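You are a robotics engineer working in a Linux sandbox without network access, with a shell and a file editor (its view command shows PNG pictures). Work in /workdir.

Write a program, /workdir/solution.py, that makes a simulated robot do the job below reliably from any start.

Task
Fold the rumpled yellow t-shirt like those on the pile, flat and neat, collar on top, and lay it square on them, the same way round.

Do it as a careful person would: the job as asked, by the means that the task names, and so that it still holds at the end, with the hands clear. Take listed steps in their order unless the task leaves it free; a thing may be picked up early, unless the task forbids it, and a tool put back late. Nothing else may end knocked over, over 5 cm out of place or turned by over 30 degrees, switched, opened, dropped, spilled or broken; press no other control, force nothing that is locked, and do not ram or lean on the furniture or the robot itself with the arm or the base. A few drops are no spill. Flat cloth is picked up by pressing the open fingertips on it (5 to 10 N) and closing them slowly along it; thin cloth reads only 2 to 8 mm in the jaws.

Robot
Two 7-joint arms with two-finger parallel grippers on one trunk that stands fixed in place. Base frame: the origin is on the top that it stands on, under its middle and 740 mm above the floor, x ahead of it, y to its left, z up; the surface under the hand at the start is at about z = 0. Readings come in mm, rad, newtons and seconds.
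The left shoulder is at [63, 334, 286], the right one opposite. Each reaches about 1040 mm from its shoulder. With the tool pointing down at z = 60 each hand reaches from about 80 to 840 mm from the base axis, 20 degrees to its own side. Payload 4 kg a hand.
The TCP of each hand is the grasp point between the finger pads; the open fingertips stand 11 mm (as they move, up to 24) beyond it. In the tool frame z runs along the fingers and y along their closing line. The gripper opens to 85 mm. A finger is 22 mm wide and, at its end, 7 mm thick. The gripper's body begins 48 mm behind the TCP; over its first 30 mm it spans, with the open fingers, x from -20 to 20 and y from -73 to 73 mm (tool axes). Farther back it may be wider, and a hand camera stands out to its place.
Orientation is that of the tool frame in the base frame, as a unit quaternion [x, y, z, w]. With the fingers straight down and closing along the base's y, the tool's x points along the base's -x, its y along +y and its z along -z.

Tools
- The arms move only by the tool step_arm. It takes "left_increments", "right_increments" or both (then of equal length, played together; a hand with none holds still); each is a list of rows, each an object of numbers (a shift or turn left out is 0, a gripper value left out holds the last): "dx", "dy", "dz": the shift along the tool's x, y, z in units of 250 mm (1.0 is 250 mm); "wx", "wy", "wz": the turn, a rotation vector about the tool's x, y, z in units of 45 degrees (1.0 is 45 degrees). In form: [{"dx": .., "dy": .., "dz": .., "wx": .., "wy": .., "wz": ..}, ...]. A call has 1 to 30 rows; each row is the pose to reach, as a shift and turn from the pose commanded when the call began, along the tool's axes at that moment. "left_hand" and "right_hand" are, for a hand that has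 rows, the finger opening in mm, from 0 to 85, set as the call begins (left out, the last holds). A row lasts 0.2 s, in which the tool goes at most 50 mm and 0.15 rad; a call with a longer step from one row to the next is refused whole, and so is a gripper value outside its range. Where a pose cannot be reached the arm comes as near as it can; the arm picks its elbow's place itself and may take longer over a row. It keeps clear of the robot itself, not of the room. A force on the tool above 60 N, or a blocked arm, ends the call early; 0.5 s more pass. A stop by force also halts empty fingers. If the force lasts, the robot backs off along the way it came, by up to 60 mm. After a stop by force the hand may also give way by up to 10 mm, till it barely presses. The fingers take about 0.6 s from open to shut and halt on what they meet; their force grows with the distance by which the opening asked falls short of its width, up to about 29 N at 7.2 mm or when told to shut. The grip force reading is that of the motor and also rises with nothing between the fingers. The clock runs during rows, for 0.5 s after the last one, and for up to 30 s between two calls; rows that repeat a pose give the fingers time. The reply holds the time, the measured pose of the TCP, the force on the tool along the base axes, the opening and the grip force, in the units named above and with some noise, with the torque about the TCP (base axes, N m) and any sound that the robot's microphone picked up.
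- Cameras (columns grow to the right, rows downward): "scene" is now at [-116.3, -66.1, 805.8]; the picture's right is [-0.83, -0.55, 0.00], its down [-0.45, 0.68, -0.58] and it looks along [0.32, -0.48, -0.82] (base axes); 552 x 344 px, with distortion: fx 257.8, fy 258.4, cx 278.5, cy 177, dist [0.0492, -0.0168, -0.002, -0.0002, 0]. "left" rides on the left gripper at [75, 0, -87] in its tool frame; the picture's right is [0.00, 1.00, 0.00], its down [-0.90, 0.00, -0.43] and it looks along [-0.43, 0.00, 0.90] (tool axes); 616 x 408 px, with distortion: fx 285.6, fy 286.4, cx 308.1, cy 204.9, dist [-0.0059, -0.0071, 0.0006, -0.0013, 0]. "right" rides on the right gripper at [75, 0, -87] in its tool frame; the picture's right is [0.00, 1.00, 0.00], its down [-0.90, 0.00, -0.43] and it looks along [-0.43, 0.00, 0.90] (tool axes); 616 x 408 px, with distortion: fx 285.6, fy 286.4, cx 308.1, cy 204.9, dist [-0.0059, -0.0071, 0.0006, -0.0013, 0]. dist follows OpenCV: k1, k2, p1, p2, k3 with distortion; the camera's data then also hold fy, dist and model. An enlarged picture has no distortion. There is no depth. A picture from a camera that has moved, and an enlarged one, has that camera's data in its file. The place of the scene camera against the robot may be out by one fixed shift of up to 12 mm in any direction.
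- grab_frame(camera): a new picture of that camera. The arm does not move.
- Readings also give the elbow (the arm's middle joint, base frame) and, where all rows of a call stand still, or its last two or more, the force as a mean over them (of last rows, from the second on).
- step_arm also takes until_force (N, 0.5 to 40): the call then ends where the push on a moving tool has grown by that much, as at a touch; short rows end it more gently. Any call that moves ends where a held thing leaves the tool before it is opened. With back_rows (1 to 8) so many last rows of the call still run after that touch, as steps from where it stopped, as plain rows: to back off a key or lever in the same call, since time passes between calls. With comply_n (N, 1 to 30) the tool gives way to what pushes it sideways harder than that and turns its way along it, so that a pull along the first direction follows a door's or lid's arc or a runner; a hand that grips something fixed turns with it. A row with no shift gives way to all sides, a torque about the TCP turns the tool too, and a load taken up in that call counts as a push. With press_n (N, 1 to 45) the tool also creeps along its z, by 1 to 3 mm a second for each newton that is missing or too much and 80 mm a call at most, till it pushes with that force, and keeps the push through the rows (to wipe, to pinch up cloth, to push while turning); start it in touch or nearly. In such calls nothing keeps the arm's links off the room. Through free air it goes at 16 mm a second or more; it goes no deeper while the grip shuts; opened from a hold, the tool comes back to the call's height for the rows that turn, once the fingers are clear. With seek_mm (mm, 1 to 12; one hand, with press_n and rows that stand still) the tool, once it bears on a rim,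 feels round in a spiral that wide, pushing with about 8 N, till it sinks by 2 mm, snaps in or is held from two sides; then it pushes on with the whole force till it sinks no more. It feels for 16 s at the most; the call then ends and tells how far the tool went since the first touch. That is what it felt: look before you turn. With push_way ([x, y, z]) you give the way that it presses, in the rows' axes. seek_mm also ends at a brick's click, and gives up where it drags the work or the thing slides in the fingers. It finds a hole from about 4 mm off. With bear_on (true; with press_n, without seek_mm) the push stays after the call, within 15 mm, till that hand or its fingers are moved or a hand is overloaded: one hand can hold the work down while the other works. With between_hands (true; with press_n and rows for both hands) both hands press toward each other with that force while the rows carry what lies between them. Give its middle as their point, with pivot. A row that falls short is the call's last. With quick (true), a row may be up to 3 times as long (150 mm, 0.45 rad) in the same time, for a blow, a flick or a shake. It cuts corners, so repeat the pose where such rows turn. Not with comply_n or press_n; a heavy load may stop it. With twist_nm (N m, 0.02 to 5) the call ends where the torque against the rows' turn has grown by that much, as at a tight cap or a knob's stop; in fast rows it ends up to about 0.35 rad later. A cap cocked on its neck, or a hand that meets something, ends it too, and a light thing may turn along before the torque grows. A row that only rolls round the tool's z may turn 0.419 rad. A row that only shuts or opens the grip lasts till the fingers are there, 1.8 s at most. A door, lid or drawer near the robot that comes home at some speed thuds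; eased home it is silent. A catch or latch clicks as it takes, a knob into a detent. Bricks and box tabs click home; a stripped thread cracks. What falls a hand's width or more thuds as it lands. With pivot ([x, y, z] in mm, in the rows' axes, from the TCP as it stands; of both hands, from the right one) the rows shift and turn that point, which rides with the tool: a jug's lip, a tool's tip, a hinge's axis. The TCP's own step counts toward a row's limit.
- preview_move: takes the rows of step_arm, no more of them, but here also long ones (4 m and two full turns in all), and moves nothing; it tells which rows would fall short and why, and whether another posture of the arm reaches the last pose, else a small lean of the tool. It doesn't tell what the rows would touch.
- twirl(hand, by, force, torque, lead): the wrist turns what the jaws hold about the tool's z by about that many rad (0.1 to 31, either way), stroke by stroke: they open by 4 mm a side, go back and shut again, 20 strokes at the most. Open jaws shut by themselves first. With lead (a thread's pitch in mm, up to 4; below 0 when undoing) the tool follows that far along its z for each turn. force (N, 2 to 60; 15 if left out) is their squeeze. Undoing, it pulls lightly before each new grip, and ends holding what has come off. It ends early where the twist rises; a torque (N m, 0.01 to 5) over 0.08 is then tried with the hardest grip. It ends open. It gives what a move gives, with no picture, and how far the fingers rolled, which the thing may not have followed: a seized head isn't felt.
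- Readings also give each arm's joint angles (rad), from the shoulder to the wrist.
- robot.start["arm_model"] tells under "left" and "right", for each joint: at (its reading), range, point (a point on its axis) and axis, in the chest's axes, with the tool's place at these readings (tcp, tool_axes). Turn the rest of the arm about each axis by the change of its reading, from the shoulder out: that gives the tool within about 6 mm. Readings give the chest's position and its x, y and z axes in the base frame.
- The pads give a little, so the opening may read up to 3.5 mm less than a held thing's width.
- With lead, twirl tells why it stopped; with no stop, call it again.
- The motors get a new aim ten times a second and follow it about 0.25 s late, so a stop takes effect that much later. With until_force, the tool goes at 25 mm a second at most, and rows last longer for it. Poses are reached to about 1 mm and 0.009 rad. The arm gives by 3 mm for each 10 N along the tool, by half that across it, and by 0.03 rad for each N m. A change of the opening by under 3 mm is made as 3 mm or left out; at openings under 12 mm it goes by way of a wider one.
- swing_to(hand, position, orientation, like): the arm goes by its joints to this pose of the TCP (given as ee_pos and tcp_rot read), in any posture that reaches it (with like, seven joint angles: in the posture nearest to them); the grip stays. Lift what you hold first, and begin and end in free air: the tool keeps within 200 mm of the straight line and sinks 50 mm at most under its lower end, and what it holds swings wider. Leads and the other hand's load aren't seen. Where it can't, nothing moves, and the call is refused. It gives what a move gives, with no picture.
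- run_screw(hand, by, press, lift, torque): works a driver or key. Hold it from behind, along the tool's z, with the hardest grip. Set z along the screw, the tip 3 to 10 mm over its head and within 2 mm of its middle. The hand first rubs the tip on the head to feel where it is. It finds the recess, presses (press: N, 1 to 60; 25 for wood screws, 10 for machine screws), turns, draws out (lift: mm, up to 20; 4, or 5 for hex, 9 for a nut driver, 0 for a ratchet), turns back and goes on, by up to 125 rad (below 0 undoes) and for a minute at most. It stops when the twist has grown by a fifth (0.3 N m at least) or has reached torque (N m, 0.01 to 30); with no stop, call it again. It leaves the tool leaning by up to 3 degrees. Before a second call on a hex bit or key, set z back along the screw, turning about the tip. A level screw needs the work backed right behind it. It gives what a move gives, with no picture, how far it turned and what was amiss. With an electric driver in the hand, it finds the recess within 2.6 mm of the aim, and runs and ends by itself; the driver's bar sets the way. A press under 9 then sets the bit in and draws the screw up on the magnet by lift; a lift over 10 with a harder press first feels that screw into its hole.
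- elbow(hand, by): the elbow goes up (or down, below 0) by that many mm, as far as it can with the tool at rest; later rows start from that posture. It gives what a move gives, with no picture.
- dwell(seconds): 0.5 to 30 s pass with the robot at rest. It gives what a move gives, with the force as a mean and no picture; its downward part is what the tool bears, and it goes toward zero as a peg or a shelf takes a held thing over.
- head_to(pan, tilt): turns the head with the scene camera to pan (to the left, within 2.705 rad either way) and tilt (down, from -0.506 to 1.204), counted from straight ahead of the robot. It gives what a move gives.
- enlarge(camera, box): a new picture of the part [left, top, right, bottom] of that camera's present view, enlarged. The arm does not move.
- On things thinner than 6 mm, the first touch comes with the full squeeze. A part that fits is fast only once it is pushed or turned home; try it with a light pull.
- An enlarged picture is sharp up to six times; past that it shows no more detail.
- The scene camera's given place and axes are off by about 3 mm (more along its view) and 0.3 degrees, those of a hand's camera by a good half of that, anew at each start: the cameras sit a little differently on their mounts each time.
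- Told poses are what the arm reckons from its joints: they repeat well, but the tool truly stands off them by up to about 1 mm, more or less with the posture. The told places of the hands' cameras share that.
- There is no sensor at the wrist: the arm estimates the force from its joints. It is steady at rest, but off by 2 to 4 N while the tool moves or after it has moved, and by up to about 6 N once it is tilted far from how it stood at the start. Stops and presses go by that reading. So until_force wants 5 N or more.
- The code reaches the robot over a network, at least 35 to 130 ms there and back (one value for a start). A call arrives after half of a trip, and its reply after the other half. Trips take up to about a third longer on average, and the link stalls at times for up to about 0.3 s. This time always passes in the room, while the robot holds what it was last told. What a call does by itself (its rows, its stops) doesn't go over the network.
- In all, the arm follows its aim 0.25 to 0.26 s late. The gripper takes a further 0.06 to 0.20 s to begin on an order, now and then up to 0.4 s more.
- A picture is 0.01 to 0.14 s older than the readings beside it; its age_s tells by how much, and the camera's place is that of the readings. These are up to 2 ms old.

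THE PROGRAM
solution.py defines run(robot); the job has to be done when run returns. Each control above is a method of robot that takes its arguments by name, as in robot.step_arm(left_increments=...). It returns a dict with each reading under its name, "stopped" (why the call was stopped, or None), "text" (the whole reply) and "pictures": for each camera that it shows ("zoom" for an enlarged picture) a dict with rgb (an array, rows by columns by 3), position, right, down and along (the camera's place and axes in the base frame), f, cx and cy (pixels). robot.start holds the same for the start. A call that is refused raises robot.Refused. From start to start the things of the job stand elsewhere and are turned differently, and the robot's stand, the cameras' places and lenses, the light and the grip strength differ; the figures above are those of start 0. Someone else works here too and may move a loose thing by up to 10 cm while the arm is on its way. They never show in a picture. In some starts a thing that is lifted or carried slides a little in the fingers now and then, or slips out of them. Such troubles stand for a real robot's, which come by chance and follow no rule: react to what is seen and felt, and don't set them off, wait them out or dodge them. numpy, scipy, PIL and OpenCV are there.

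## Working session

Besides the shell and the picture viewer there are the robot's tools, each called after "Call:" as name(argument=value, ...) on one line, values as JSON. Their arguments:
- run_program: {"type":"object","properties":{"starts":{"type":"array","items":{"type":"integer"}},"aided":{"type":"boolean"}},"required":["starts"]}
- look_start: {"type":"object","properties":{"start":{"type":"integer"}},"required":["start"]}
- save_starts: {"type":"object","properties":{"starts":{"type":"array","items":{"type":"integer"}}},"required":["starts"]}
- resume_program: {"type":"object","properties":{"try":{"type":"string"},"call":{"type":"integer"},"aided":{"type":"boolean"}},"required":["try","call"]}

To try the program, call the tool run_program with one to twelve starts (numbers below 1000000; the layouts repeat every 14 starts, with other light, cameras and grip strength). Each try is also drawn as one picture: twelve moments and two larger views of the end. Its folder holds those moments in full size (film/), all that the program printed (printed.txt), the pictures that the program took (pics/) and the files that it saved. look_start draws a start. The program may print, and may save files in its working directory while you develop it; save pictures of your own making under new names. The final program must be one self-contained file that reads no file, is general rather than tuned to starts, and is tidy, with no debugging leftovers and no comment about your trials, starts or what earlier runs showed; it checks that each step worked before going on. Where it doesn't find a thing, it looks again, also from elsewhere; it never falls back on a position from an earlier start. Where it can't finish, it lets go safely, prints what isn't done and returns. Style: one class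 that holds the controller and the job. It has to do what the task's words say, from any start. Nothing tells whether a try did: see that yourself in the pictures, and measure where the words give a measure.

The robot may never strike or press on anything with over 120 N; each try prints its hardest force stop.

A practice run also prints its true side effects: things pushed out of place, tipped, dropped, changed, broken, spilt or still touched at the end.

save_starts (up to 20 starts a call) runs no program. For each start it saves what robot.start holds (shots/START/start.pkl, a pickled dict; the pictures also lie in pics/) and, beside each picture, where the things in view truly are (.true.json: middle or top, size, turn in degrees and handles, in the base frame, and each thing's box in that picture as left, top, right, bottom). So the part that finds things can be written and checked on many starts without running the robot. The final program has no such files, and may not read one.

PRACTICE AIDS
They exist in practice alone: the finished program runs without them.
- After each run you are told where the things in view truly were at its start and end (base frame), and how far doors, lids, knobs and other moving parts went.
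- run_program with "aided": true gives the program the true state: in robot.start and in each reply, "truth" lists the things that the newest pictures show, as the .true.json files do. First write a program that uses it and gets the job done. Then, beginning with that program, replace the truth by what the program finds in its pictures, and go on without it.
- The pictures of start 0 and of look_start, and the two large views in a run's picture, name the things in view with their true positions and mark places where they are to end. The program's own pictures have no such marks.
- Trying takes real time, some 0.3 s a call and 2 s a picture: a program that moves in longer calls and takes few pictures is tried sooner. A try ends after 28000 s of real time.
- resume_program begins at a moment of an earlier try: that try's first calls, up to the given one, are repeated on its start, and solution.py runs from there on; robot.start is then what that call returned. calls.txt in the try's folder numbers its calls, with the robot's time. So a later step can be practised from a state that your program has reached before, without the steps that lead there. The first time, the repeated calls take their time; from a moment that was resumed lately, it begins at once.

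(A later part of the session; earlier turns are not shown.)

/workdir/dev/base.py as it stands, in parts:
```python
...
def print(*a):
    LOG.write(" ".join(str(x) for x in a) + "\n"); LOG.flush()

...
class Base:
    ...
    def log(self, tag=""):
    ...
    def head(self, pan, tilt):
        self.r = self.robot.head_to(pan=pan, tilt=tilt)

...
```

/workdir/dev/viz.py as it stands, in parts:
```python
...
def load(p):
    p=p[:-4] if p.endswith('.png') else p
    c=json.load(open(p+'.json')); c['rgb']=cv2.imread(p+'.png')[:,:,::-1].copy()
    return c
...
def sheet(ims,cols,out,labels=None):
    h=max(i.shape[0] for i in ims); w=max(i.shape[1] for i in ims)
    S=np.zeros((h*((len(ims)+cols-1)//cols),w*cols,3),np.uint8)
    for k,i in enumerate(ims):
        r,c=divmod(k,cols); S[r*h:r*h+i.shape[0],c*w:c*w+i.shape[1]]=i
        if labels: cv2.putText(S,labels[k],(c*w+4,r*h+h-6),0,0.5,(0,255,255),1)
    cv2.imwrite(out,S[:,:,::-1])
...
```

```bash
cd /workdir; cat > dev/core.py <<'EOF'
"""Folds a rumpled t-shirt and lays it on the pile of folded ones.

Lengths are in mm and angles in rad, in the base frame. A pose of a hand is
(x, y, z, yaw, lean x, lean y): the fingers point down and lean toward the lean
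vector. A track is a list of (x, y, z, line), where line is the direction of the
jaws' closing line. On the shirt, v runs from the hem to the collar and u to the
left of that.
"""
import itertools
from types import SimpleNamespace

import cv2
import numpy as np
from scipy.optimize import minimize
from scipy.spatial.transform import Rotation

HANDS = ("left", "right")
SIDE = {"left": 1, "right": -1}
UPPER_ARM, FOREARM, TOOL = 420.8, 314.3, 309.5
DOWN = Rotation.from_quat([0, 1, 0, 0])
# Spheres that enclose the wrist, gripper and camera: tool x, tool z, radius.
TOOL_SPHERES = np.array([[0, -310, 46], [0, -245, 42], [0, -180, 46], [48, -190, 42],
                         [0, -115, 45], [72, -95, 28], [0, -60, 48], [0, -10, 24]], float)
RADII = np.array([48, 48, 48, 48, 48, 42, 42, *TOOL_SPHERES[:, 2]])
LEANS = np.array([(a, b) for a in np.arange(-6, 7) * 0.15 for b in np.arange(-6, 7) * 0.15
                  if np.hypot(a, b) < 0.91])
TOUCH_Z = 28          # height of the TCP with the fingertips just over the table
PERCH_Z = 540         # height at which the arms pass over whatever stands on the table
TALL = 440            # height assumed for whatever stands on the table
FEASIBLE = 150        # highest cost of a plan that is carried out

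CELL, ORIGIN, GRID = 2.0, np.array([-250.0, -1000.0]), (700, 1000)

HALF_BODY, LENGTH = 158, 430
HALF_SHIRT = [(HALF_BODY, 0), (HALF_BODY, 250), (195, 237), (240, 325), (150, 385), (55, 430), (0, 420)]
FLAT_AREA = 143000


def unit(angle):
    return np.stack([np.cos(angle), np.sin(angle)], -1)


def bearing(vector):
    return np.arctan2(vector[..., 1], vector[..., 0])


def wrap(angle, period=2 * np.pi):
    return (angle + period / 2) % period - period / 2


def norm(vector):
    return np.linalg.norm(vector, axis=-1)


def excess(value):
    """Cost of overstepping a limit by so many mm."""
    return (np.maximum(value, 0) / 10) ** 2


def rotation(pose):
    return Rotation.from_rotvec([pose[5], -pose[4], 0]) * Rotation.from_rotvec([0, 0, pose[3]]) * DOWN


def to_table(frame, points):
    """Points (u, v) of a frame (x, y, direction of v) in the base frame."""
    points = np.asarray(points, float)
    return frame[:2] + points[..., :1] * unit(frame[2] + np.pi / 2) + points[..., 1:] * unit(frame[2])


def to_frame(frame, points):
    return (np.asarray(points) - frame[:2]) @ np.array([unit(frame[2] + np.pi / 2), unit(frame[2])]).T


def sample(grid, points):
    """Values of a map of the table at these points."""
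    cells = ((np.asarray(points)[..., :2] - ORIGIN) / CELL).astype(np.float32)
    flat = cells.reshape(1, -1, 2) if cells.size < 60000 else cells
    return cv2.remap(grid, flat, None, cv2.INTER_LINEAR, borderMode=cv2.BORDER_REPLICATE).reshape(cells.shape[:-1])


def disc(radius):
    size = 2 * int(round(radius / CELL)) + 1
    return cv2.getStructuringElement(cv2.MORPH_ELLIPSE, (size, size))


def depth_map(mask):
    """Distance to the edge of a mask: positive inside, negative outside."""
    mask = mask.astype(np.uint8)
    return CELL * (cv2.distanceTransform(mask, cv2.DIST_L2, 5) - cv2.distanceTransform(1 - mask, cv2.DIST_L2, 5))


class Trouble(Exception):
    """A step did not go as planned."""


class ShirtFolder:
    def __init__(self, robot):
        self.robot = robot
        self.reply = robot.dwell(seconds=0.5)
        model, chest = robot.start["arm_model"], np.array(self.reply["chest position"])
        self.shoulder = {h: chest + [*model[h]["point"][0][:2], model[h]["point"][1][2]] for h in HANDS}
        self.cells = ORIGIN + CELL * np.stack(np.meshgrid(*map(np.arange, GRID)), -1)
        self.room = np.full(GRID[::-1], 1000, np.float32)
        self.floor_cost = None
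        self.pile = None
        self.shirt_at = None
        self.random = np.random.default_rng(0)
        self.pose = {}
        self.read_poses(HANDS)

    # ------------------------------------------------------------------ planning

    def azimuth(self, hand, point):
        return bearing(np.asarray(point)[..., :2] - self.shoulder[hand][:2])

    def posture(self, hand, point, yaw, leans, tall=TALL):
        """Enclosing spheres, cost and joint angles of the elbow-up arm, for each of the leans."""
        tilt = Rotation.from_rotvec(np.c_[leans[:, 1], -leans[:, 0], np.zeros(len(leans))]).as_matrix()
        tool_z, tool_x = -tilt[:, :, 2], tilt @ [*-unit(yaw), 0]
        shoulder, wrist = self.shoulder[hand], point - TOOL * tool_z
        reach, radius, azimuth = norm(wrist - shoulder), norm((wrist - shoulder)[:, :2]), self.azimuth(hand, wrist)
        rise = np.arctan2(wrist[:, 2] - shoulder[2], radius) + np.arccos(np.clip(
            (reach ** 2 + UPPER_ARM ** 2 - FOREARM ** 2) / (2 * UPPER_ARM * reach), -1, 1))
        upper = np.c_[unit(azimuth) * np.cos(rise)[:, None], np.sin(rise)]
        elbow = shoulder + UPPER_ARM * upper
        fore = (wrist - elbow) / norm(wrist - elbow)[:, None]
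        hinge, level_hinge = np.cross(fore, tool_z), np.c_[unit(azimuth + np.pi / 2), np.zeros(len(leans))]
        bend = np.arccos(np.clip((fore * tool_z).sum(1), -1, 1))
        twist = np.arctan2((np.cross(level_hinge, hinge) * fore).sum(1), (level_hinge * hinge).sum(1))
        roll = np.arctan2((tool_x * hinge).sum(1), (tool_x * np.cross(tool_z, hinge)).sum(1))
        plain_roll = yaw - azimuth - np.pi
        roll = plain_roll + wrap(roll - plain_roll)

        spheres = np.stack([shoulder + upper * UPPER_ARM * k for k in (0, 0.25, 0.5, 0.75, 1)]
                           + [elbow + (wrist - elbow) * k for k in (0.33, 0.67)]
                           + [point + x * tool_x + z * tool_z for x, z, _ in TOOL_SPHERES], 1)
        height = spheres[..., 2]
        gap = np.hypot(np.maximum(sample(self.room, spheres), 0), np.maximum(height - tall, 0)) - RADII
        cost = 0.15 * excess(25 - gap[:, 2:]).sum(1) + excess(RADII + 8 - height)[:, :-1].sum(1)
        for (x, y), top, width in [((0, 0), 450, 32), (self.shoulder["left"][:2], 300, 50),
                                   (self.shoulder["right"][:2], 300, 50)]:
            gap = np.hypot(norm(spheres[:, 5:, :2] - [x, y]), np.maximum(height[:, 5:] - top, 0)) - RADII[5:] - width
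            cost += 2 * excess(20 - gap).sum(1)
        cost += 3 * (excess(262 - reach) + excess(reach - 715) + excess(90 - radius) + excess(300 * (bend - 1.88))
                     + excess(300 * (abs(roll) - 2.7)))
        cost += excess(200 * (0.25 - bend)) + excess(50 * (abs(twist) - 1.2)) + 3 * norm(leans) ** 2
        sign = -SIDE[hand]
        joints = np.c_[sign * azimuth, np.pi / 2 - rise, np.zeros(len(leans)),
                       np.arccos(np.clip((upper * fore).sum(1), -1, 1)), -sign * twist, bend, sign * roll]
        return spheres.astype(np.float32), cost, joints

    def choices(self, hand, track, level, holding, tall):
        """For each usable way round of the jaws: the best leans at every point of the track."""
        if holding:
            turns = [track[0, 3] + np.pi / 2 + np.pi * round((self.pose[hand][3] - track[0, 3] - np.pi / 2) / np.pi)]
        else:
            ideal = self.azimuth(hand, track[len(track) // 2]) + np.pi - (track[len(track) // 2, 3] - track[0, 3])
            first = ideal + wrap(track[0, 3] + np.pi / 2 - ideal, np.pi)
            turns = [first, first - np.copysign(np.pi, first - ideal)]
        found = []
        for turn in turns:
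            steps = []
            for i, (*point, line) in enumerate(track):
                yaw = turn + line - track[0, 3]
                if holding and i == 0:
                    leans = self.pose[hand][None, 4:]
                elif i in level:
                    leans = np.arange(-10, 11)[:, None] * 0.07 * unit(line + np.pi / 2) - level[i] * unit(line)
                else:
                    leans = LEANS
                spheres, cost, _ = self.posture(hand, np.array(point), yaw, leans, tall)
                best = np.argsort(cost)[:36]
                steps.append(SimpleNamespace(poses=np.c_[np.tile([*point, yaw], (len(best), 1)), leans[best]],
                                             spheres=spheres[best], cost=cost[best]))
            found.append((sum(step.cost[0] for step in steps), steps))
        least = min(total for total, _ in found)
        return [steps for total, steps in found if total < least + 30]

    @staticmethod
    def crowding(first, second):
        """Cost of the two arms' nearness, for every pair of their postures."""
        a, b = first.reshape(-1, 3), second.reshape(-1, 3)
        squared = (a * a).sum(1)[:, None] + (b * b).sum(1) - 2 * a @ b.T
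        apart = np.sqrt(np.maximum(squared, 0)).reshape(*first.shape[:2], *second.shape[:2])
        gap = (apart - RADII.astype(np.float32)[:, None, None] - RADII.astype(np.float32)).min(axis=(1, 3))
        return 0.15 * excess(55 - gap) + 4 * excess(20 - gap)

    def plan(self, tracks, level=None, holding=False, tall=TALL):
        """Picks yaws and leans along the tracks, so that the arms reach and keep clear.

        level maps the indices of pinches to the tilt of the closing line there. The plan
        holds its cost and, for each leg between two points of the tracks, the hands' poses.
        """
        hands = list(tracks)
        keys = np.array([tracks[h] for h in hands], float)
        parts = np.ceil(np.maximum(norm(np.diff(keys[..., :3], axis=1)) / 110,
                                   abs(np.diff(keys[..., 3], axis=1)) / 0.6).max(0) + 1e-6).astype(int)
        marks = np.r_[0, np.cumsum(parts)]
        level = {marks[i]: tilt for i, tilt in (level or {}).items()}
        options = [self.choices(h, np.c_[tuple(np.interp(np.arange(marks[-1] + 1), marks, c) for c in key.T)],
                                level, holding, tall) for h, key in zip(hands, keys)]
        best = None
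        for arms in itertools.product(*options):
            total, history = 0, []
            for i, steps in enumerate(zip(*arms)):
                if i:
                    sources = []
                    for axis, (arm, step) in enumerate(zip(arms, steps)):
                        change = 12 * norm(step.poses[:, None, 4:] - arm[i - 1].poses[:, 4:]) ** 2
                        moved = np.moveaxis(total, axis, -1)[..., None, :] + change
                        sources.append(np.moveaxis(moved.argmin(-1), -1, axis))
                        total = np.moveaxis(moved.min(-1), -1, axis)
                    history.append(sources)
                total = total + (steps[0].cost if len(steps) == 1 else steps[0].cost[:, None] + steps[1].cost
                                 + self.crowding(steps[0].spheres, steps[1].spheres))
            if best is None or total.min() < best[0].min():
                best = total, history, arms
        total, history, arms = best
        picks = [list(np.unravel_index(total.argmin(), total.shape))]
        for sources in reversed(history):
            pick = list(picks[0])
            for axis in reversed(range(len(hands))):
                pick[axis] = sources[axis][tuple(pick)]
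            picks.insert(0, pick)
        poses = {h: np.array([step.poses[pick[k]] for step, pick in zip(arms[k], picks)]) for k, h in enumerate(hands)}
        return SimpleNamespace(cost=float(total.min()), poses=poses, marks=marks)

    def way_up(self, hand, start):
        """Track from a point near the table to the arm's perch, high up beside its shoulder."""
        x, y, z, line = start
        radius = norm(np.array([x, y]) - self.shoulder[hand][:2])
        outward = unit(self.azimuth(hand, start))
        high = self.shoulder[hand][:2] + max(radius, 230) * outward
        return [(x, y, z + 80, line), (*high, max(z + 80, np.clip(1250 - 1.3 * radius, 150, 490)), line),
                (*(self.shoulder[hand][:2] + 190 * outward), PERCH_Z, line)]

    def plan_visit(self, tracks, tilt=0.0, leave=True, tall=TALL):
        """Plans tracks that begin with a pinch, with the way there from the perches and back."""
        whole = {h: [*self.way_up(h, track[0])[::-1], *track, *(self.way_up(h, track[-1]) if leave else [])]
                 for h, track in tracks.items()}
        return self.plan(whole, {2: tilt, 3: tilt}, tall=tall)

    # -------------------------------------------------------------------- moving

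    def read_poses(self, hands):
        for h in hands:
            turn, place = Rotation.from_quat(self.reply[h + "_tcp_rot"]), np.array(self.reply[h + "_ee_pos"])
            along = turn.apply([0, 0, 1])
            lean = along[:2] / np.sinc(np.arccos(np.clip(-along[2], -1, 1)) / np.pi)
            yaw = (Rotation.from_rotvec([lean[1], -lean[0], 0]).inv() * turn * DOWN.inv()).as_rotvec()[2]
            near = self.pose[h][3] if h in self.pose else (
                self.azimuth(h, place) + np.pi - SIDE[h] * self.reply[h + "_joint angles"][6])
            self.pose[h] = np.array([*place, near + wrap(yaw - near), *lean])

    def here(self, hand):
        return np.array([*self.pose[hand][:3], self.pose[hand][3] - np.pi / 2])

    def step(self, rows, opening=None, **options):
        """One call of step_arm through these poses; tells whether the hands got to the last."""
        for h, poses in rows.items():
            back = rotation(self.pose[h]).inv()
            options[h + "_increments"] = [
                dict(zip(("dx", "dy", "dz", "wx", "wy", "wz"),
                         map(float, (*back.apply(pose[:3] - self.pose[h][:3]) / 250,
                                     *(back * rotation(pose)).as_rotvec() / (np.pi / 4))))) for pose in poses]
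            if opening is not None:
                options[h + "_hand"] = float(opening)
        self.reply = self.robot.step_arm(**options)
        arrived = not self.reply["stopped"] and all(
            norm(self.reply[h + "_ee_pos"] - poses[-1][:3]) < 8
            and (Rotation.from_quat(self.reply[h + "_tcp_rot"]).inv() * rotation(poses[-1])).magnitude() < 0.06
            for h, poses in rows.items())
        self.pose.update({h: np.array(poses[-1]) for h, poses in rows.items()})
        if not arrived or "press_n" in options:
            self.read_poses(rows)
        return arrived

    def follow(self, poses, stride=46, opening=None):
        """Moves the hands together through these poses, stride mm a row."""
        hands = list(poses)
        ahead = np.array([poses[h] for h in hands], float)
        options = {"quick": True} if stride > 50 else {}
        setbacks = 0
        while True:
            path = np.concatenate([np.array([self.pose[h] for h in hands])[:, None], ahead], 1)
            legs = np.diff(path, axis=1)
            turn = abs(legs[..., 3]) + norm(legs[..., 4:])
            clock = np.r_[0, np.cumsum(np.maximum(norm(legs[..., :3]) / stride,
                                                  turn / (0.38 if options else 0.14)).max(0) + 1e-6)]
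            times = np.linspace(0, clock[-1], int(clock[-1]) + 2)[1:31]
            rows = {h: np.c_[tuple(np.interp(times, clock, c) for c in path[k].T)] for k, h in enumerate(hands)}
            if self.step(rows, opening, **options):
                reached = times[-1]
            else:
                setbacks += 1
                if setbacks > 2 or max(norm(np.array(self.reply[h + "_ft_force"])) for h in hands) > 25:
                    raise Trouble("an arm was held up")
                reached = times[np.argmin(sum(norm(rows[h][:, :3] - self.pose[h][:3]) for h in hands))] - 0.5
            ahead = ahead[:, clock[1:] > reached + 1e-9]
            if not ahead.shape[1]:
                return

    def carry_out(self, plan, first, last, stride=46, opening=None):
        """Follows a plan from one point of its tracks to another."""
        span = slice(plan.marks[first] + 1, plan.marks[last] + 1)
        self.follow({h: poses[span] for h, poses in plan.poses.items()}, stride, opening)

    def stay(self, hands, rows=1, opening=None, **options):
        self.step({h: [self.pose[h]] * rows for h in hands}, opening, **options)

    def swing(self, hand, pose):
        joints = self.posture(hand, pose[:3], pose[3], pose[None, 4:])[2][0]
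        try:
            self.reply = self.robot.swing_to(hand=hand, position=pose[:3].tolist(),
                                             orientation=rotation(pose).as_quat().tolist(), like=joints.tolist())
        except self.robot.Refused as refusal:
            raise Trouble(f"the {hand} arm cannot swing there") from refusal
        self.pose[hand] = pose.copy()
        if norm(self.reply[hand + "_ee_pos"] - pose[:3]) > 10:
            del self.pose[hand]
            self.read_poses([hand])
            raise Trouble(f"the {hand} arm was held up")

    def perch(self, hand, azimuth):
        place = self.shoulder[hand][:2] + 190 * unit(azimuth)
        self.swing(hand, np.array([*place, PERCH_Z, azimuth + np.pi, 0, 0]))

    def withdraw(self):
        """Takes both hands up to their perches from wherever they are."""
        tracks = {}
        for h in HANDS:
            track = self.way_up(h, self.here(h))
            tracks[h] = [self.here(h), *([track[-1]] * 3 if self.pose[h][2] > 480 else track)]
        self.carry_out(self.plan(tracks, holding=True), 0, -1)

    def holds(self, hand):
        return self.reply[hand + "_width"] > 0.6

    def pinch(self, plan, opening):
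        """Goes down to the first pinch of a visit and gathers the cloth there."""
        hands = list(plan.poses)
        for h in hands:
            self.swing(h, plan.poses[h][0])
        self.carry_out(plan, 0, 2, 110, opening)
        self.carry_out(plan, 2, 3, 35)
        self.stay(hands, 3, press_n=7)
        for _ in range(5):
            before = {h: self.reply[h + "_width"] for h in hands}
            self.stay(hands, 2, opening=0, press_n=7)
            if all(self.reply[h + "_gripper_force"] > 14 or self.reply[h + "_width"] < 9
                   or before[h] - self.reply[h + "_width"] < 0.5 for h in hands):
                break
        if min(self.reply[h + "_gripper_force"] for h in hands) < 14:
            self.step({h: [self.pose[h] + [0, 0, 5, 0, 0, 0]] * 3 for h in hands})
        return all(self.holds(h) for h in hands)

    def release(self, plan, opening=26):
        """Lets go at the end of a plan's tracks and returns to the perches."""
        self.stay(plan.poses, 2, opening)
        self.carry_out(plan, -4, -3, 35)
        self.carry_out(plan, -3, -1, 110)

    def let_go(self):
        """Puts down whatever is held, opens both hands and withdraws them."""
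        hands = [h for h in HANDS if 0.6 < self.reply[h + "_width"] < 15]
        if hands:
            low = {h: [self.here(h), [*self.pose[h][:2], min(self.pose[h][2], 120), self.here(h)[3]]] for h in hands}
            plan = self.plan(low, holding=True)
            if plan.cost < FEASIBLE:
                try:
                    self.carry_out(plan, 0, 1)
                except Trouble:
                    pass
        self.stay(HANDS, 2, 40)
        self.withdraw()

    # -------------------------------------------------------------------- seeing

    def picture(self, camera):
        return self.robot.grab_frame(camera=camera)["pictures"][camera]

    def overhead(self, picture, height):
        """The picture as a map of the level plane at this height, and the cells that it covers."""
        rays = (np.dstack([self.cells, np.full(GRID[::-1], height)]) - picture["position"]) @ np.array(
            [picture["right"], picture["down"], picture["along"]]).T
        x, y = (rays[..., k] / np.maximum(rays[..., 2], 1) for k in (0, 1))
        k1, k2, p1, p2, k3 = picture.get("dist", [0] * 5)
        r2 = np.minimum(x * x + y * y, 2.5)
        gain = 1 + r2 * (k1 + r2 * (k2 + r2 * k3))
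        column = picture["f"] * (x * gain + 2 * p1 * x * y + p2 * (r2 + 2 * x * x)) + picture["cx"]
        row = picture.get("fy", picture["f"]) * (y * gain + p1 * (r2 + 2 * y * y) + 2 * p2 * x * y) + picture["cy"]
        rgb = np.asarray(picture["rgb"], np.float32)
        seen = (rays[..., 2] > 1) & (column > 0) & (column < rgb.shape[1] - 1) & (row > 0) & (row < rgb.shape[0] - 1)
        view = cv2.remap(rgb, column.astype(np.float32), row.astype(np.float32), cv2.INTER_LINEAR)
        return view * seen[..., None], seen

    def yellow_things(self, picture, height, without=None):
        """The large patches of yellow cloth in a picture, largest first."""
        view, seen = self.overhead(picture, height)
        red, green, blue = cv2.split(np.log(cv2.GaussianBlur(view, (0, 0), 0.7) + 12))
        yellowness = (green - blue - 0.5 * (red - green) + 0.25 * (green - 5)) * (red > green + 0.04)
        level = cv2.erode(cv2.GaussianBlur(yellowness, (0, 0), 3), disc(20)).max()
        if level < 0.58:
            return []
        yellow = (yellowness > max(0.5, level - 0.25)) & (cv2.erode(seen.astype(np.uint8), disc(4)) > 0)
        if without is not None:
            yellow &= ~without
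        yellow = cv2.morphologyEx(yellow.astype(np.uint8), cv2.MORPH_OPEN, disc(3))
        if not yellow.any():
            return []
        redness, lightness = red - green, np.median(red[yellow > 0])
        ink = ((redness > np.median(redness[yellow > 0]) + 0.3) & (red > lightness - 0.3)).astype(np.uint8)
        ink &= cv2.morphologyEx(yellow, cv2.MORPH_CLOSE, disc(24))
        cloth = cv2.morphologyEx(yellow | ink, cv2.MORPH_CLOSE, disc(4))
        things = []
        for contour in cv2.findContours(cloth, cv2.RETR_EXTERNAL, cv2.CHAIN_APPROX_NONE)[0]:
            if cv2.contourArea(contour) * CELL ** 2 > 12000:
                mask = cv2.drawContours(np.zeros_like(cloth), [contour], 0, 1, -1)
                outline = ORIGIN + CELL * contour[:, 0]
                printed = self.cells[(mask & ink) > 0]
                box = cv2.minAreaRect(outline.astype(np.float32))
                things.append(SimpleNamespace(
                    mask=mask, outline=outline, area=mask.sum() * CELL ** 2, box=box, view=view,
                    middle=np.array(cv2.minEnclosingCircle(outline.astype(np.float32))[0]),
                    squareness=mask.sum() * CELL ** 2 / np.prod(box[1]), ink=len(printed) * CELL ** 2,
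                    emblem=printed.mean(0) if len(printed) > 40 else None))
        return sorted(things, key=lambda thing: -thing.area)

    def look_at(self, point, height=PERCH_Z):
        """A picture from the nearer hand's camera, nearly straight down on a point."""
        hand = min(HANDS, key=lambda h: norm(point - self.shoulder[h][:2]))
        azimuth, distance = self.azimuth(hand, point), norm(point - self.shoulder[hand][:2])
        radius = max(distance - 0.33 * height, 240)
        pose = np.array([*(self.shoulder[hand][:2] + radius * unit(azimuth)), height, azimuth + np.pi, 0, 0])
        leans = np.linspace(0.45 - np.clip((240 - distance + 0.33 * height) / 650, 0, 0.3), 0.8, 8)[:, None] * unit(azimuth)
        costs = self.posture(hand, pose[:3], pose[3], leans)[1]
        pose[4:] = leans[np.argmin(costs)]
        other = HANDS[hand == "left"]
        if SIDE[other] * self.pose[other][1] < 200:
            self.perch(other, 0.0)
        self.perch(hand, azimuth)
        self.follow({hand: [pose]}, 110, 85)
        self.stay([hand])
        picture = self.picture(hand)
        self.follow({hand: [np.array([*(self.shoulder[hand][:2] + 190 * unit(azimuth)), PERCH_Z, pose[3], 0, 0])]}, 110)
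        return picture

    def sweep(self):
        """Pictures of the table from the head, with both arms turned out of the way."""
        for h in HANDS:
            self.perch(h, SIDE[h] * 1.2)
        for pan, tilt in ((0, 1.05), (0.7, 1.0), (-0.7, 1.0), (0, 0.7), (1.4, 1.0), (-1.4, 1.0)):
            self.reply = self.robot.head_to(pan=pan, tilt=tilt)
            yield self.picture("scene")

    def map_table(self, picture, shirt):
        """Maps the bare table: the smooth stretch of the picture on which the shirt lies."""
        view, seen = self.overhead(picture, 0)
        smooth = cv2.GaussianBlur(np.log(cv2.medianBlur(view.astype(np.uint8), 11) + np.float32(25)), (0, 0), 1.5)
        slope = np.hypot(cv2.Sobel(smooth, -1, 1, 0), cv2.Sobel(smooth, -1, 0, 1)).max(-1) / (8 * CELL)
        fine = np.log(cv2.medianBlur(view.astype(np.uint8), 5) + np.float32(25))
        bare = ((slope < 0.011) & ((fine - smooth).max(-1) < 0.16) & seen).astype(np.uint8)
        bare |= cv2.dilate(shirt.mask, disc(34))
        bases = np.min([norm(self.cells - self.shoulder[h][:2]) for h in HANDS], 0)
        bare[(bases < 170) | ((abs(self.cells[..., 1]) < 80) & (self.cells[..., 0] < 150))] = 1
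        count, labels, stats, _ = cv2.connectedComponentsWithStats(1 - bare)
        bare[np.isin(labels, np.flatnonzero(stats[:, cv2.CC_STAT_AREA] * CELL ** 2 < 250))] = 1
        labels = cv2.connectedComponents(cv2.morphologyEx(bare, cv2.MORPH_OPEN, disc(45)))[1]
        bare = labels == np.bincount(labels[(shirt.mask > 0) & (labels > 0)], minlength=2).argmax()
        self.room = depth_map(bare & ~self.pile_cells(10))
        farther = np.max([norm(self.cells - self.shoulder[h][:2]) for h in HANDS], 0)
        self.floor_cost = (excess(25 - self.room) + 0.4 * excess(190 - bases) + excess(75 - norm(self.cells))
                           + 0.1 * excess(farther - 760) + excess(40 - self.cells[..., 0])).astype(np.float32)

    def pile_cells(self, margin):
        local = to_frame(self.pile.frame, self.cells)
        return (abs(local) < self.pile.size / 2 + margin).all(-1)

    @staticmethod
    def packet_frame(thing, toward):
        """Middle, collar direction and size of a folded shirt whose collar points about that way."""
        middle, size, angle = thing.box
        quarter = int(round(wrap(toward - np.radians(angle)) / (np.pi / 2)))
        return (np.array([*middle, wrap(np.radians(angle) + quarter * np.pi / 2)]),
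                np.array(size if quarter % 2 else size[::-1]) + CELL / 2)

    def measure_pile(self, near):
        """Finds the pile's height from two views of its print, and then its place and size."""
        sightings = []
        for height in (PERCH_Z, 330):
            picture = self.look_at(near, height) if height == PERCH_Z else self.look_at(near, height)
            things = [t for t in self.yellow_things(picture, 40) if t.emblem is not None and norm(t.middle - near) < 170]
            if not things:
                raise Trouble("the pile is not where it was seen")
            thing = max(things, key=lambda t: t.squareness)
            near = thing.middle
            sightings.append((np.array(picture["position"]), thing))
        return sightings

    def survey(self):
        pictures, piles, heaps = [], [], []
        for picture in self.sweep():
            pictures.append(picture)
            for thing in self.yellow_things(picture, 30):
                if norm(thing.middle) < 1150:
                    (piles if thing.squareness > 0.84 and thing.ink > 600 else heaps).append((picture, thing))
            if piles:
                seen_from, pile = max(piles, key=lambda found: found[1].area)
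                heaps = [found for found in heaps if norm(found[1].middle - pile.middle) > 120]
                if heaps:
                    break
        else:
            raise Trouble("the shirt or the pile was not found")
        self.locate_pile(pile.middle, (seen_from, pile))
        shirt = max(heaps, key=lambda found: found[1].area)[1]
        self.shirt_at = shirt.middle
        self.map_table(pictures[0], shirt)

    def locate_pile(self, near, side_view=None):
        """Measures the pile from above; a second view of its print gives its height."""
        picture = self.look_at(near, 400)
        top = self.pile.top if self.pile else 30
        for _ in range(2 if side_view else 1):
            things = [t for t in self.yellow_things(picture, top)
                      if t.emblem is not None and t.squareness > 0.8 and norm(t.middle - near) < 200]
            if not things:
                raise Trouble("the pile is not where it was seen")
            pile = things[0]
            if side_view:
                eyes = np.array([picture["position"], side_view[0]["position"]])
                slants = (eyes[:, :2] - [pile.emblem, side_view[1].emblem]) / (eyes[:, 2:] - top)
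                rise = np.dot(side_view[1].emblem - pile.emblem, slants[0] - slants[1]) / norm(slants[0] - slants[1]) ** 2
                top, side_view = float(np.clip(top + rise, 15, 150)), None
        frame, size = self.packet_frame(pile, bearing(np.array(pile.box[0]) - pile.emblem))
        self.pile = SimpleNamespace(frame=frame, size=size, top=top)

    def find_shirt(self, height=5, view_from=PERCH_Z):
        """Looks where the shirt should be, and else for it with the head."""
        for attempt in range(4):
            things = self.yellow_things(self.look_at(self.shirt_at, view_from), height, self.pile_cells(22))
            if things:
                offset, self.shirt_at = norm(things[0].middle - self.shirt_at), things[0].middle
                if offset < 70 or attempt > 1:
                    things[0].depth = depth_map(things[0].mask)
                    return things[0]
            else:
                for picture in self.sweep():
                    things = self.yellow_things(picture, 25, self.pile_cells(45))
                    if things:
                        self.shirt_at = things[0].middle
                        break
        raise Trouble("the shirt was not found")

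    @staticmethod
    def tips(shirt):
        """The corners that stand out of the shirt's outline: place, direction and fill, sharpest first."""
        weights = disc(36).astype(np.float32)
        fill = sample(cv2.filter2D(shirt.mask.astype(np.float32), -1, weights / weights.sum()), shirt.outline)
        hull = cv2.convexHull(shirt.outline.astype(np.float32))
        found = []
        for i in np.argsort(fill):
            point = shirt.outline[i]
            if (fill[i] < 0.43 and all(norm(point - tip.point) > 50 for tip in found)
                    and cv2.pointPolygonTest(hull, tuple(map(float, point)), True) < 15):
                ring = unit(np.arange(36) * np.pi / 18)
                inward = (ring * sample(shirt.mask, point + 28 * ring)[:, None]).sum(0)
                found.append(SimpleNamespace(point=point, line=bearing(-inward), fill=fill[i]))
        return found

    @staticmethod
    def pattern(left=1000, right=1000):
        """Outline of the flat shirt, cut off where its sides are folded in."""
        half = np.array(HALF_SHIRT, float)
        corners = np.r_[half, half[-2::-1] * [-1, 1], half[:1]]
        run = np.r_[0, np.cumsum(norm(np.diff(corners, axis=0)))]
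        points = np.c_[tuple(np.interp(np.arange(0, run[-1], 12), run, c) for c in corners.T)]
        points[:, 0] = np.clip(points[:, 0], -right, left)
        return points

    def fit(self, shirt, pattern, guess=None):
        """The frame in which the pattern best matches the shirt, and how far its points lie off."""
        def misfit(place):
            return np.log1p((sample(shirt.depth, to_table(place / [1, 1, 200], pattern)) / 8) ** 2).mean()

        centre, along = self.cells[shirt.mask > 0].mean(0), 218
        starts = [np.array([*(centre - along * unit(a)), 200 * a]) for a in np.arange(36) * np.pi / 18]
        starts = sorted(starts, key=misfit)[:5] if guess is None else [guess * [1, 1, 200]]
        best = min((minimize(misfit, start, method="Nelder-Mead",
                             options={"initial_simplex": start + 15 * np.r_[np.zeros((1, 3)), np.eye(3)],
                                      "xatol": 0.3, "fatol": 1e-3}) for start in starts), key=lambda r: r.fun)
        frame = best.x / [1, 1, 200]
        frame[2] = wrap(frame[2])
        return frame, sample(shirt.depth, to_table(frame, pattern))
EOF
sed -i '/    def measure_pile/,/        return sightings/d' dev/core.py
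python3 - <<'E'
import sys,pickle; sys.path.insert(0,'dev')
from viz import *
import core
from core import *
class Fake:
    def __init__(s,n): s.start=pickle.load(open(f'/workdir/shots/{n}/start.pkl','rb'))
    def dwell(s,**k): return s.start
ims=[]
import time
for s in (0,4,11,2,5,7):
    f=ShirtFolder(Fake(s))
    pic=load(sorted(glob.glob(f'runs/009_start{s}/pics/*_scene.png'))[-1])
    t=time.time(); th=f.yellow_things(pic,30)
    print(s,time.time()-t,[(np.round(t.middle),t.area,round(t.squareness,2),t.ink) for t in th])
    pile=max(th,key=lambda t:t.ink); heap=min(th,key=lambda t:t.ink)
    fr,size=f.packet_frame(pile,bearing(np.array(pile.box[0])-pile.emblem)); f.pile=SimpleNamespace(frame=fr,size=size,top=42); print(fr,size)
    f.map_table(pic,heap)
    v=heap.view.astype(np.uint8).copy()
    for lv,c in ((0,(255,0,0)),(50,(0,255,0))): cv2.drawContours(v,cv2.findContours((f.room>lv).astype(np.uint8),cv2.RETR_LIST,1)[0],-1,c,1)
    for t in th: cv2.drawContours(v,cv2.findContours(t.mask,cv2.RETR_LIST,1)[0],-1,(0,0,255),1)
    ims.append(v[100:930,50:620].transpose(1,0,2)[::-1,::-1][::1,::1])
sheet([cv2.resize(np.ascontiguousarray(i),None,fx=0.75,fy=0.75,interpolation=cv2.INTER_AREA) for i in ims],3,'v/s.png')
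E
```

```text
0 0.23330354690551758 [(array([ 670., -484.]), np.float64(37656.0), np.float64(0.88), 152.0), (array([ 351., -452.]), np.float64(27272.0), np.float64(0.68), 0.0)]Traceback (most recent call last):
  File "<stdin>", line 16, in <module>
TypeError: unsupported operand type(s) for -: 'float' and 'NoneType'
```

View /workdir/v/s.png

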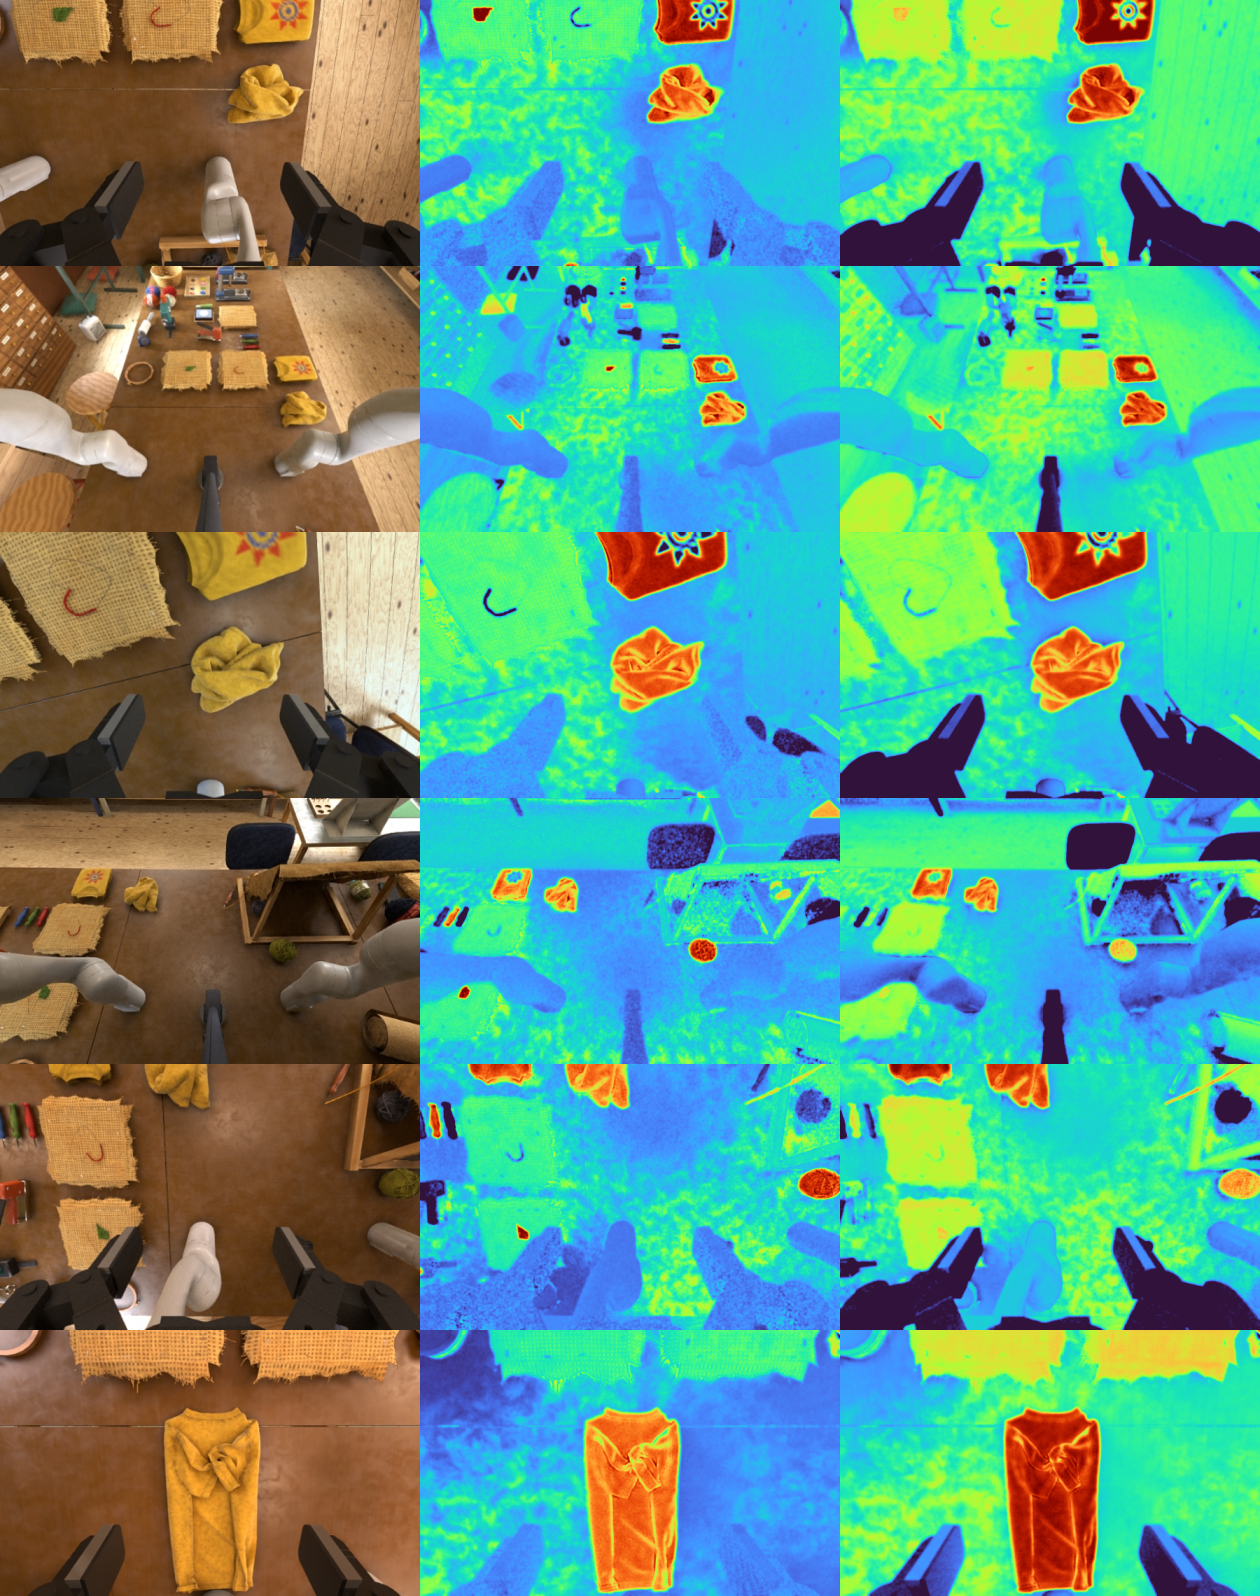

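```bash
cd /workdir; rm -f v/s.png; python3 - <<'E'
s=open('dev/core.py').read()
a=s.index("        redness, lightness = red - green"); b=s.index("        things = []\n        for contour")
s=s[:a]+'''        redness, hue = red - green, 2 * green - red - blue
        red_ink = (redness > np.median(redness[yellow > 0]) + 0.3) & (red > np.median(red[yellow > 0]) - 0.3)
        red_ink &= cv2.morphologyEx(yellow, cv2.MORPH_CLOSE, disc(24)) > 0
        cloth = cv2.morphologyEx(yellow | red_ink, cv2.MORPH_CLOSE, disc(4))
        ink = hue < np.median(hue[yellow > 0]) - 0.45
'''+s[b:]
s=s.replace("printed = self.cells[(mask & ink) > 0]","printed = self.cells[(cv2.erode(mask, disc(6)) > 0) & ink]")
open('dev/core.py','w').write(s)
E
cat > dev/off.py <<'E'
import sys,pickle,time; sys.path.insert(0,'/workdir/dev')
from viz import *
import core
from core import *
np.set_printoptions(precision=2,suppress=True,linewidth=200)
class Fake:
    def __init__(s,n): s.start=pickle.load(open(f'/workdir/shots/{n%14}/start.pkl','rb'))
    def dwell(s,**k): return s.start
def setup(s,talk=False):
    f=ShirtFolder(Fake(s))
    pic=load(sorted(glob.glob(f'/workdir/runs/009_start{s}/pics/*_scene.png'))[-1])
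    th=f.yellow_things(pic,30)
    if talk: print(s,[(np.round(t.middle),int(t.area),round(float(t.squareness),2),t.ink) for t in th])
    pile=max(th,key=lambda t:t.ink); heap=min(th,key=lambda t:t.ink)
    fr,size=f.packet_frame(pile,bearing(np.array(pile.box[0])-pile.emblem))
    tr=json.load(open(f'/workdir/shots/{s}/pics/000_scene.true.json'))['things']
    fr[:2]=[o for o in tr if o['name'].startswith('folded')][0]['centre'][:2]
    f.pile=SimpleNamespace(frame=fr,size=np.array([189.,229]),top=42)
    if talk: print(fr,size)
    f.map_table(pic,heap); f.shirt_at=heap.middle
    return f,heap,pic
def up(v,x0=-150,x1=990,y0=-800,y1=860):
    i=lambda a,o:int((a-o)/2)
    return np.ascontiguousarray(v[i(y0,-1000):i(y1,-1000),i(x0,-250):i(x1,-250)].transpose(1,0,2)[::-1,::-1])
def px(p): return tuple(int(round(a)) for a in (np.asarray(p)[:2]-ORIGIN)/CELL)
E
python3 - <<'E'
import sys; sys.path.insert(0,'dev')
from off import *
ims=[]
for s in (0,4,11,2,5,7):
    f,heap,pic=setup(s,True)
    v=f.overhead(pic,0)[0].astype(np.uint8).copy()
    for lv,c in ((0,(255,0,0)),(50,(0,255,0))): cv2.drawContours(v,cv2.findContours((f.room>lv).astype(np.uint8),cv2.RETR_LIST,1)[0],-1,c,2)
    ims.append(up(v))
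sheet([cv2.resize(i,None,fx=0.6,fy=0.6,interpolation=cv2.INTER_AREA) for i in ims],3,'v/s.png')
E
```

```text
0 [(array([ 670., -484.]), 37656, 0.88, 4748.0), (array([ 351., -452.]), 27272, 0.68, 0.0)]
[ 682.   -485.      1.64] [194.12 221.77]
4 [(array([ 577., -468.]), 37432, 0.91, 4632.0), (array([ 301., -449.]), 25008, 0.66, 0.0)]
[ 582.  -485.     1.6] [187.15 221.02]
11 [(array([ 774., -576.]), 40488, 0.9, 4524.0), (array([ 473., -494.]), 29424, 0.68, 0.0)]
[ 782.  -584.     1.6] [202.15 225.49]
2 [(array([680., 681.]), 31088, 0.74, 12.0), (array([572., 364.]), 28076, 0.67, 0.0)]Traceback (most recent call last):
  File "<stdin>", line 5, in <module>
  File "/workdir/dev/off.py", line 15, in setup
    fr,size=f.packet_frame(pile,bearing(np.array(pile.box[0])-pile.emblem))
                                        ~~~~~~~~~~~~~~~~~~~~~^~~~~~~~~~~~
TypeError: unsupported operand type(s) for -: 'float' and 'NoneType'
```

View /workdir/v/s.png

```text
The path /workdir/v/s.png does not exist. Please provide a valid path.
```

```bash
cd /workdir; python3 - <<'E'
import sys; sys.path.insert(0,'dev')
from off import *
ims=[]
for s in (2,5,7):
  f=ShirtFolder(Fake(s))
  for fn in sorted(glob.glob(f'runs/009_start{s}/pics/*_scene.png'))[-2:]:
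    th=f.yellow_things(load(fn),30)
    v=th[0].view.astype(np.uint8).copy()
    for t in th: cv2.drawContours(v,cv2.findContours(t.mask,cv2.RETR_LIST,1)[0],-1,(0,0,255),1)
    ims.append(up(v,400,900,250,850))
sheet(ims,6,'v/s.png')
E
```

```text
(no output)
```

View /workdir/v/s.png

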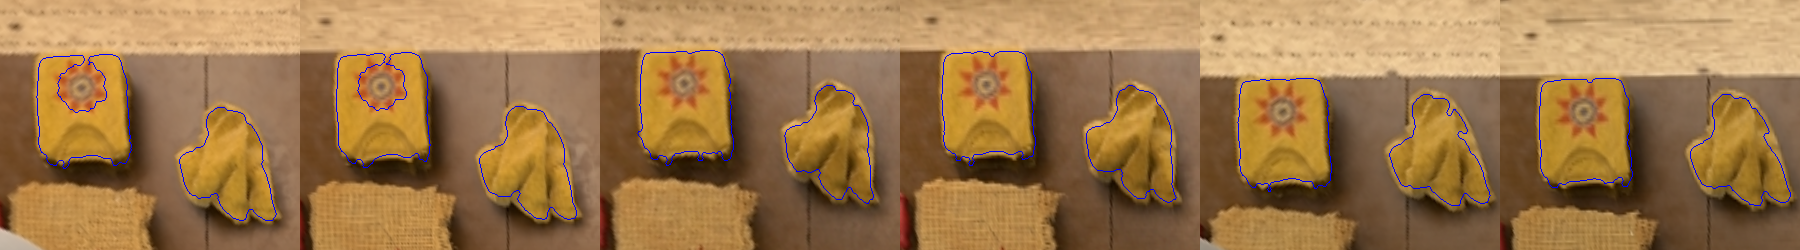

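```bash
cd /workdir; rm -f v/s.png; python3 - <<'E'
s=open('dev/core.py').read()
a=s.index("        redness, hue = red - green"); b=s.index("        things = []\n        for contour")
s=s[:a]+'''        hue = 2 * green - red - blue
        ink = hue < np.median(hue[yellow > 0]) - 0.45
        rim = cv2.dilate(yellow, disc(8))
        inside, outside = (cv2.GaussianBlur(view * part[..., None], (0, 0), 6)
                           / (cv2.GaussianBlur(part, (0, 0), 6)[..., None] + 1e-6)
                           for part in (np.float32(yellow), np.float32(1 - rim)))
        contrast = inside - outside
        rim &= (((view - (inside + outside) / 2) * contrast).sum(-1) > 0) & (norm(contrast) > 60) & (yellowness > level - 0.6)
        cloth = cv2.morphologyEx(cv2.morphologyEx(yellow | rim, cv2.MORPH_OPEN, disc(3)), cv2.MORPH_CLOSE, disc(10))
'''+s[b:]
s=s.replace("(cv2.erode(mask, disc(6)) > 0) & ink","(cv2.erode(mask, disc(10)) > 0) & ink")
open('dev/core.py','w').write(s)
E
python3 - <<'E'
import sys; sys.path.insert(0,'dev')
from off import *
ims=[]
for s in (0,4,11,2,5,7):
    f,heap,pic=setup(s,True)
    v=f.overhead(pic,0)[0].astype(np.uint8).copy()
    for lv,c in ((0,(255,0,0)),(50,(0,255,0))): cv2.drawContours(v,cv2.findContours((f.room>lv).astype(np.uint8),cv2.RETR_LIST,1)[0],-1,c,2)
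    ims.append(up(v))
sheet([cv2.resize(i,None,fx=0.6,fy=0.6,interpolation=cv2.INTER_AREA) for i in ims],3,'v/s.png')
E
```

```text
0 [(array([ 673., -487.]), 40016, 0.92, 4748.0), (array([ 356., -448.]), 31284, 0.73, 0.0)]
[ 682.   -485.      1.63] [194.37 225.88]
4 [(array([ 580., -471.]), 39660, 0.92, 4632.0), (array([ 306., -444.]), 28920, 0.69, 0.0)]
[ 582.   -485.      1.63] [189.6  229.09]
11 [(array([ 776., -577.]), 42664, 0.89, 4524.0), (array([ 475., -493.]), 32568, 0.71, 0.0)]
[ 782.  -584.     1.6] [206.26 233.49]
2 [(array([679., 685.]), 39520, 0.9, 5304.0), (array([567., 369.]), 30916, 0.69, 0.0)]
[685.   681.    -3.11] [191.17 231.5 ]
5 [(array([686., 674.]), 38616, 0.91, 4984.0), (array([606., 358.]), 29636, 0.68, 0.0)]
[685.   681.    -3.08] [187.39 228.43]
7 [(array([630., 679.]), 39144, 0.92, 4976.0), (array([595., 349.]), 29572, 0.67, 0.0)]
[635.   681.    -3.11] [189.93 227.2 ]
```

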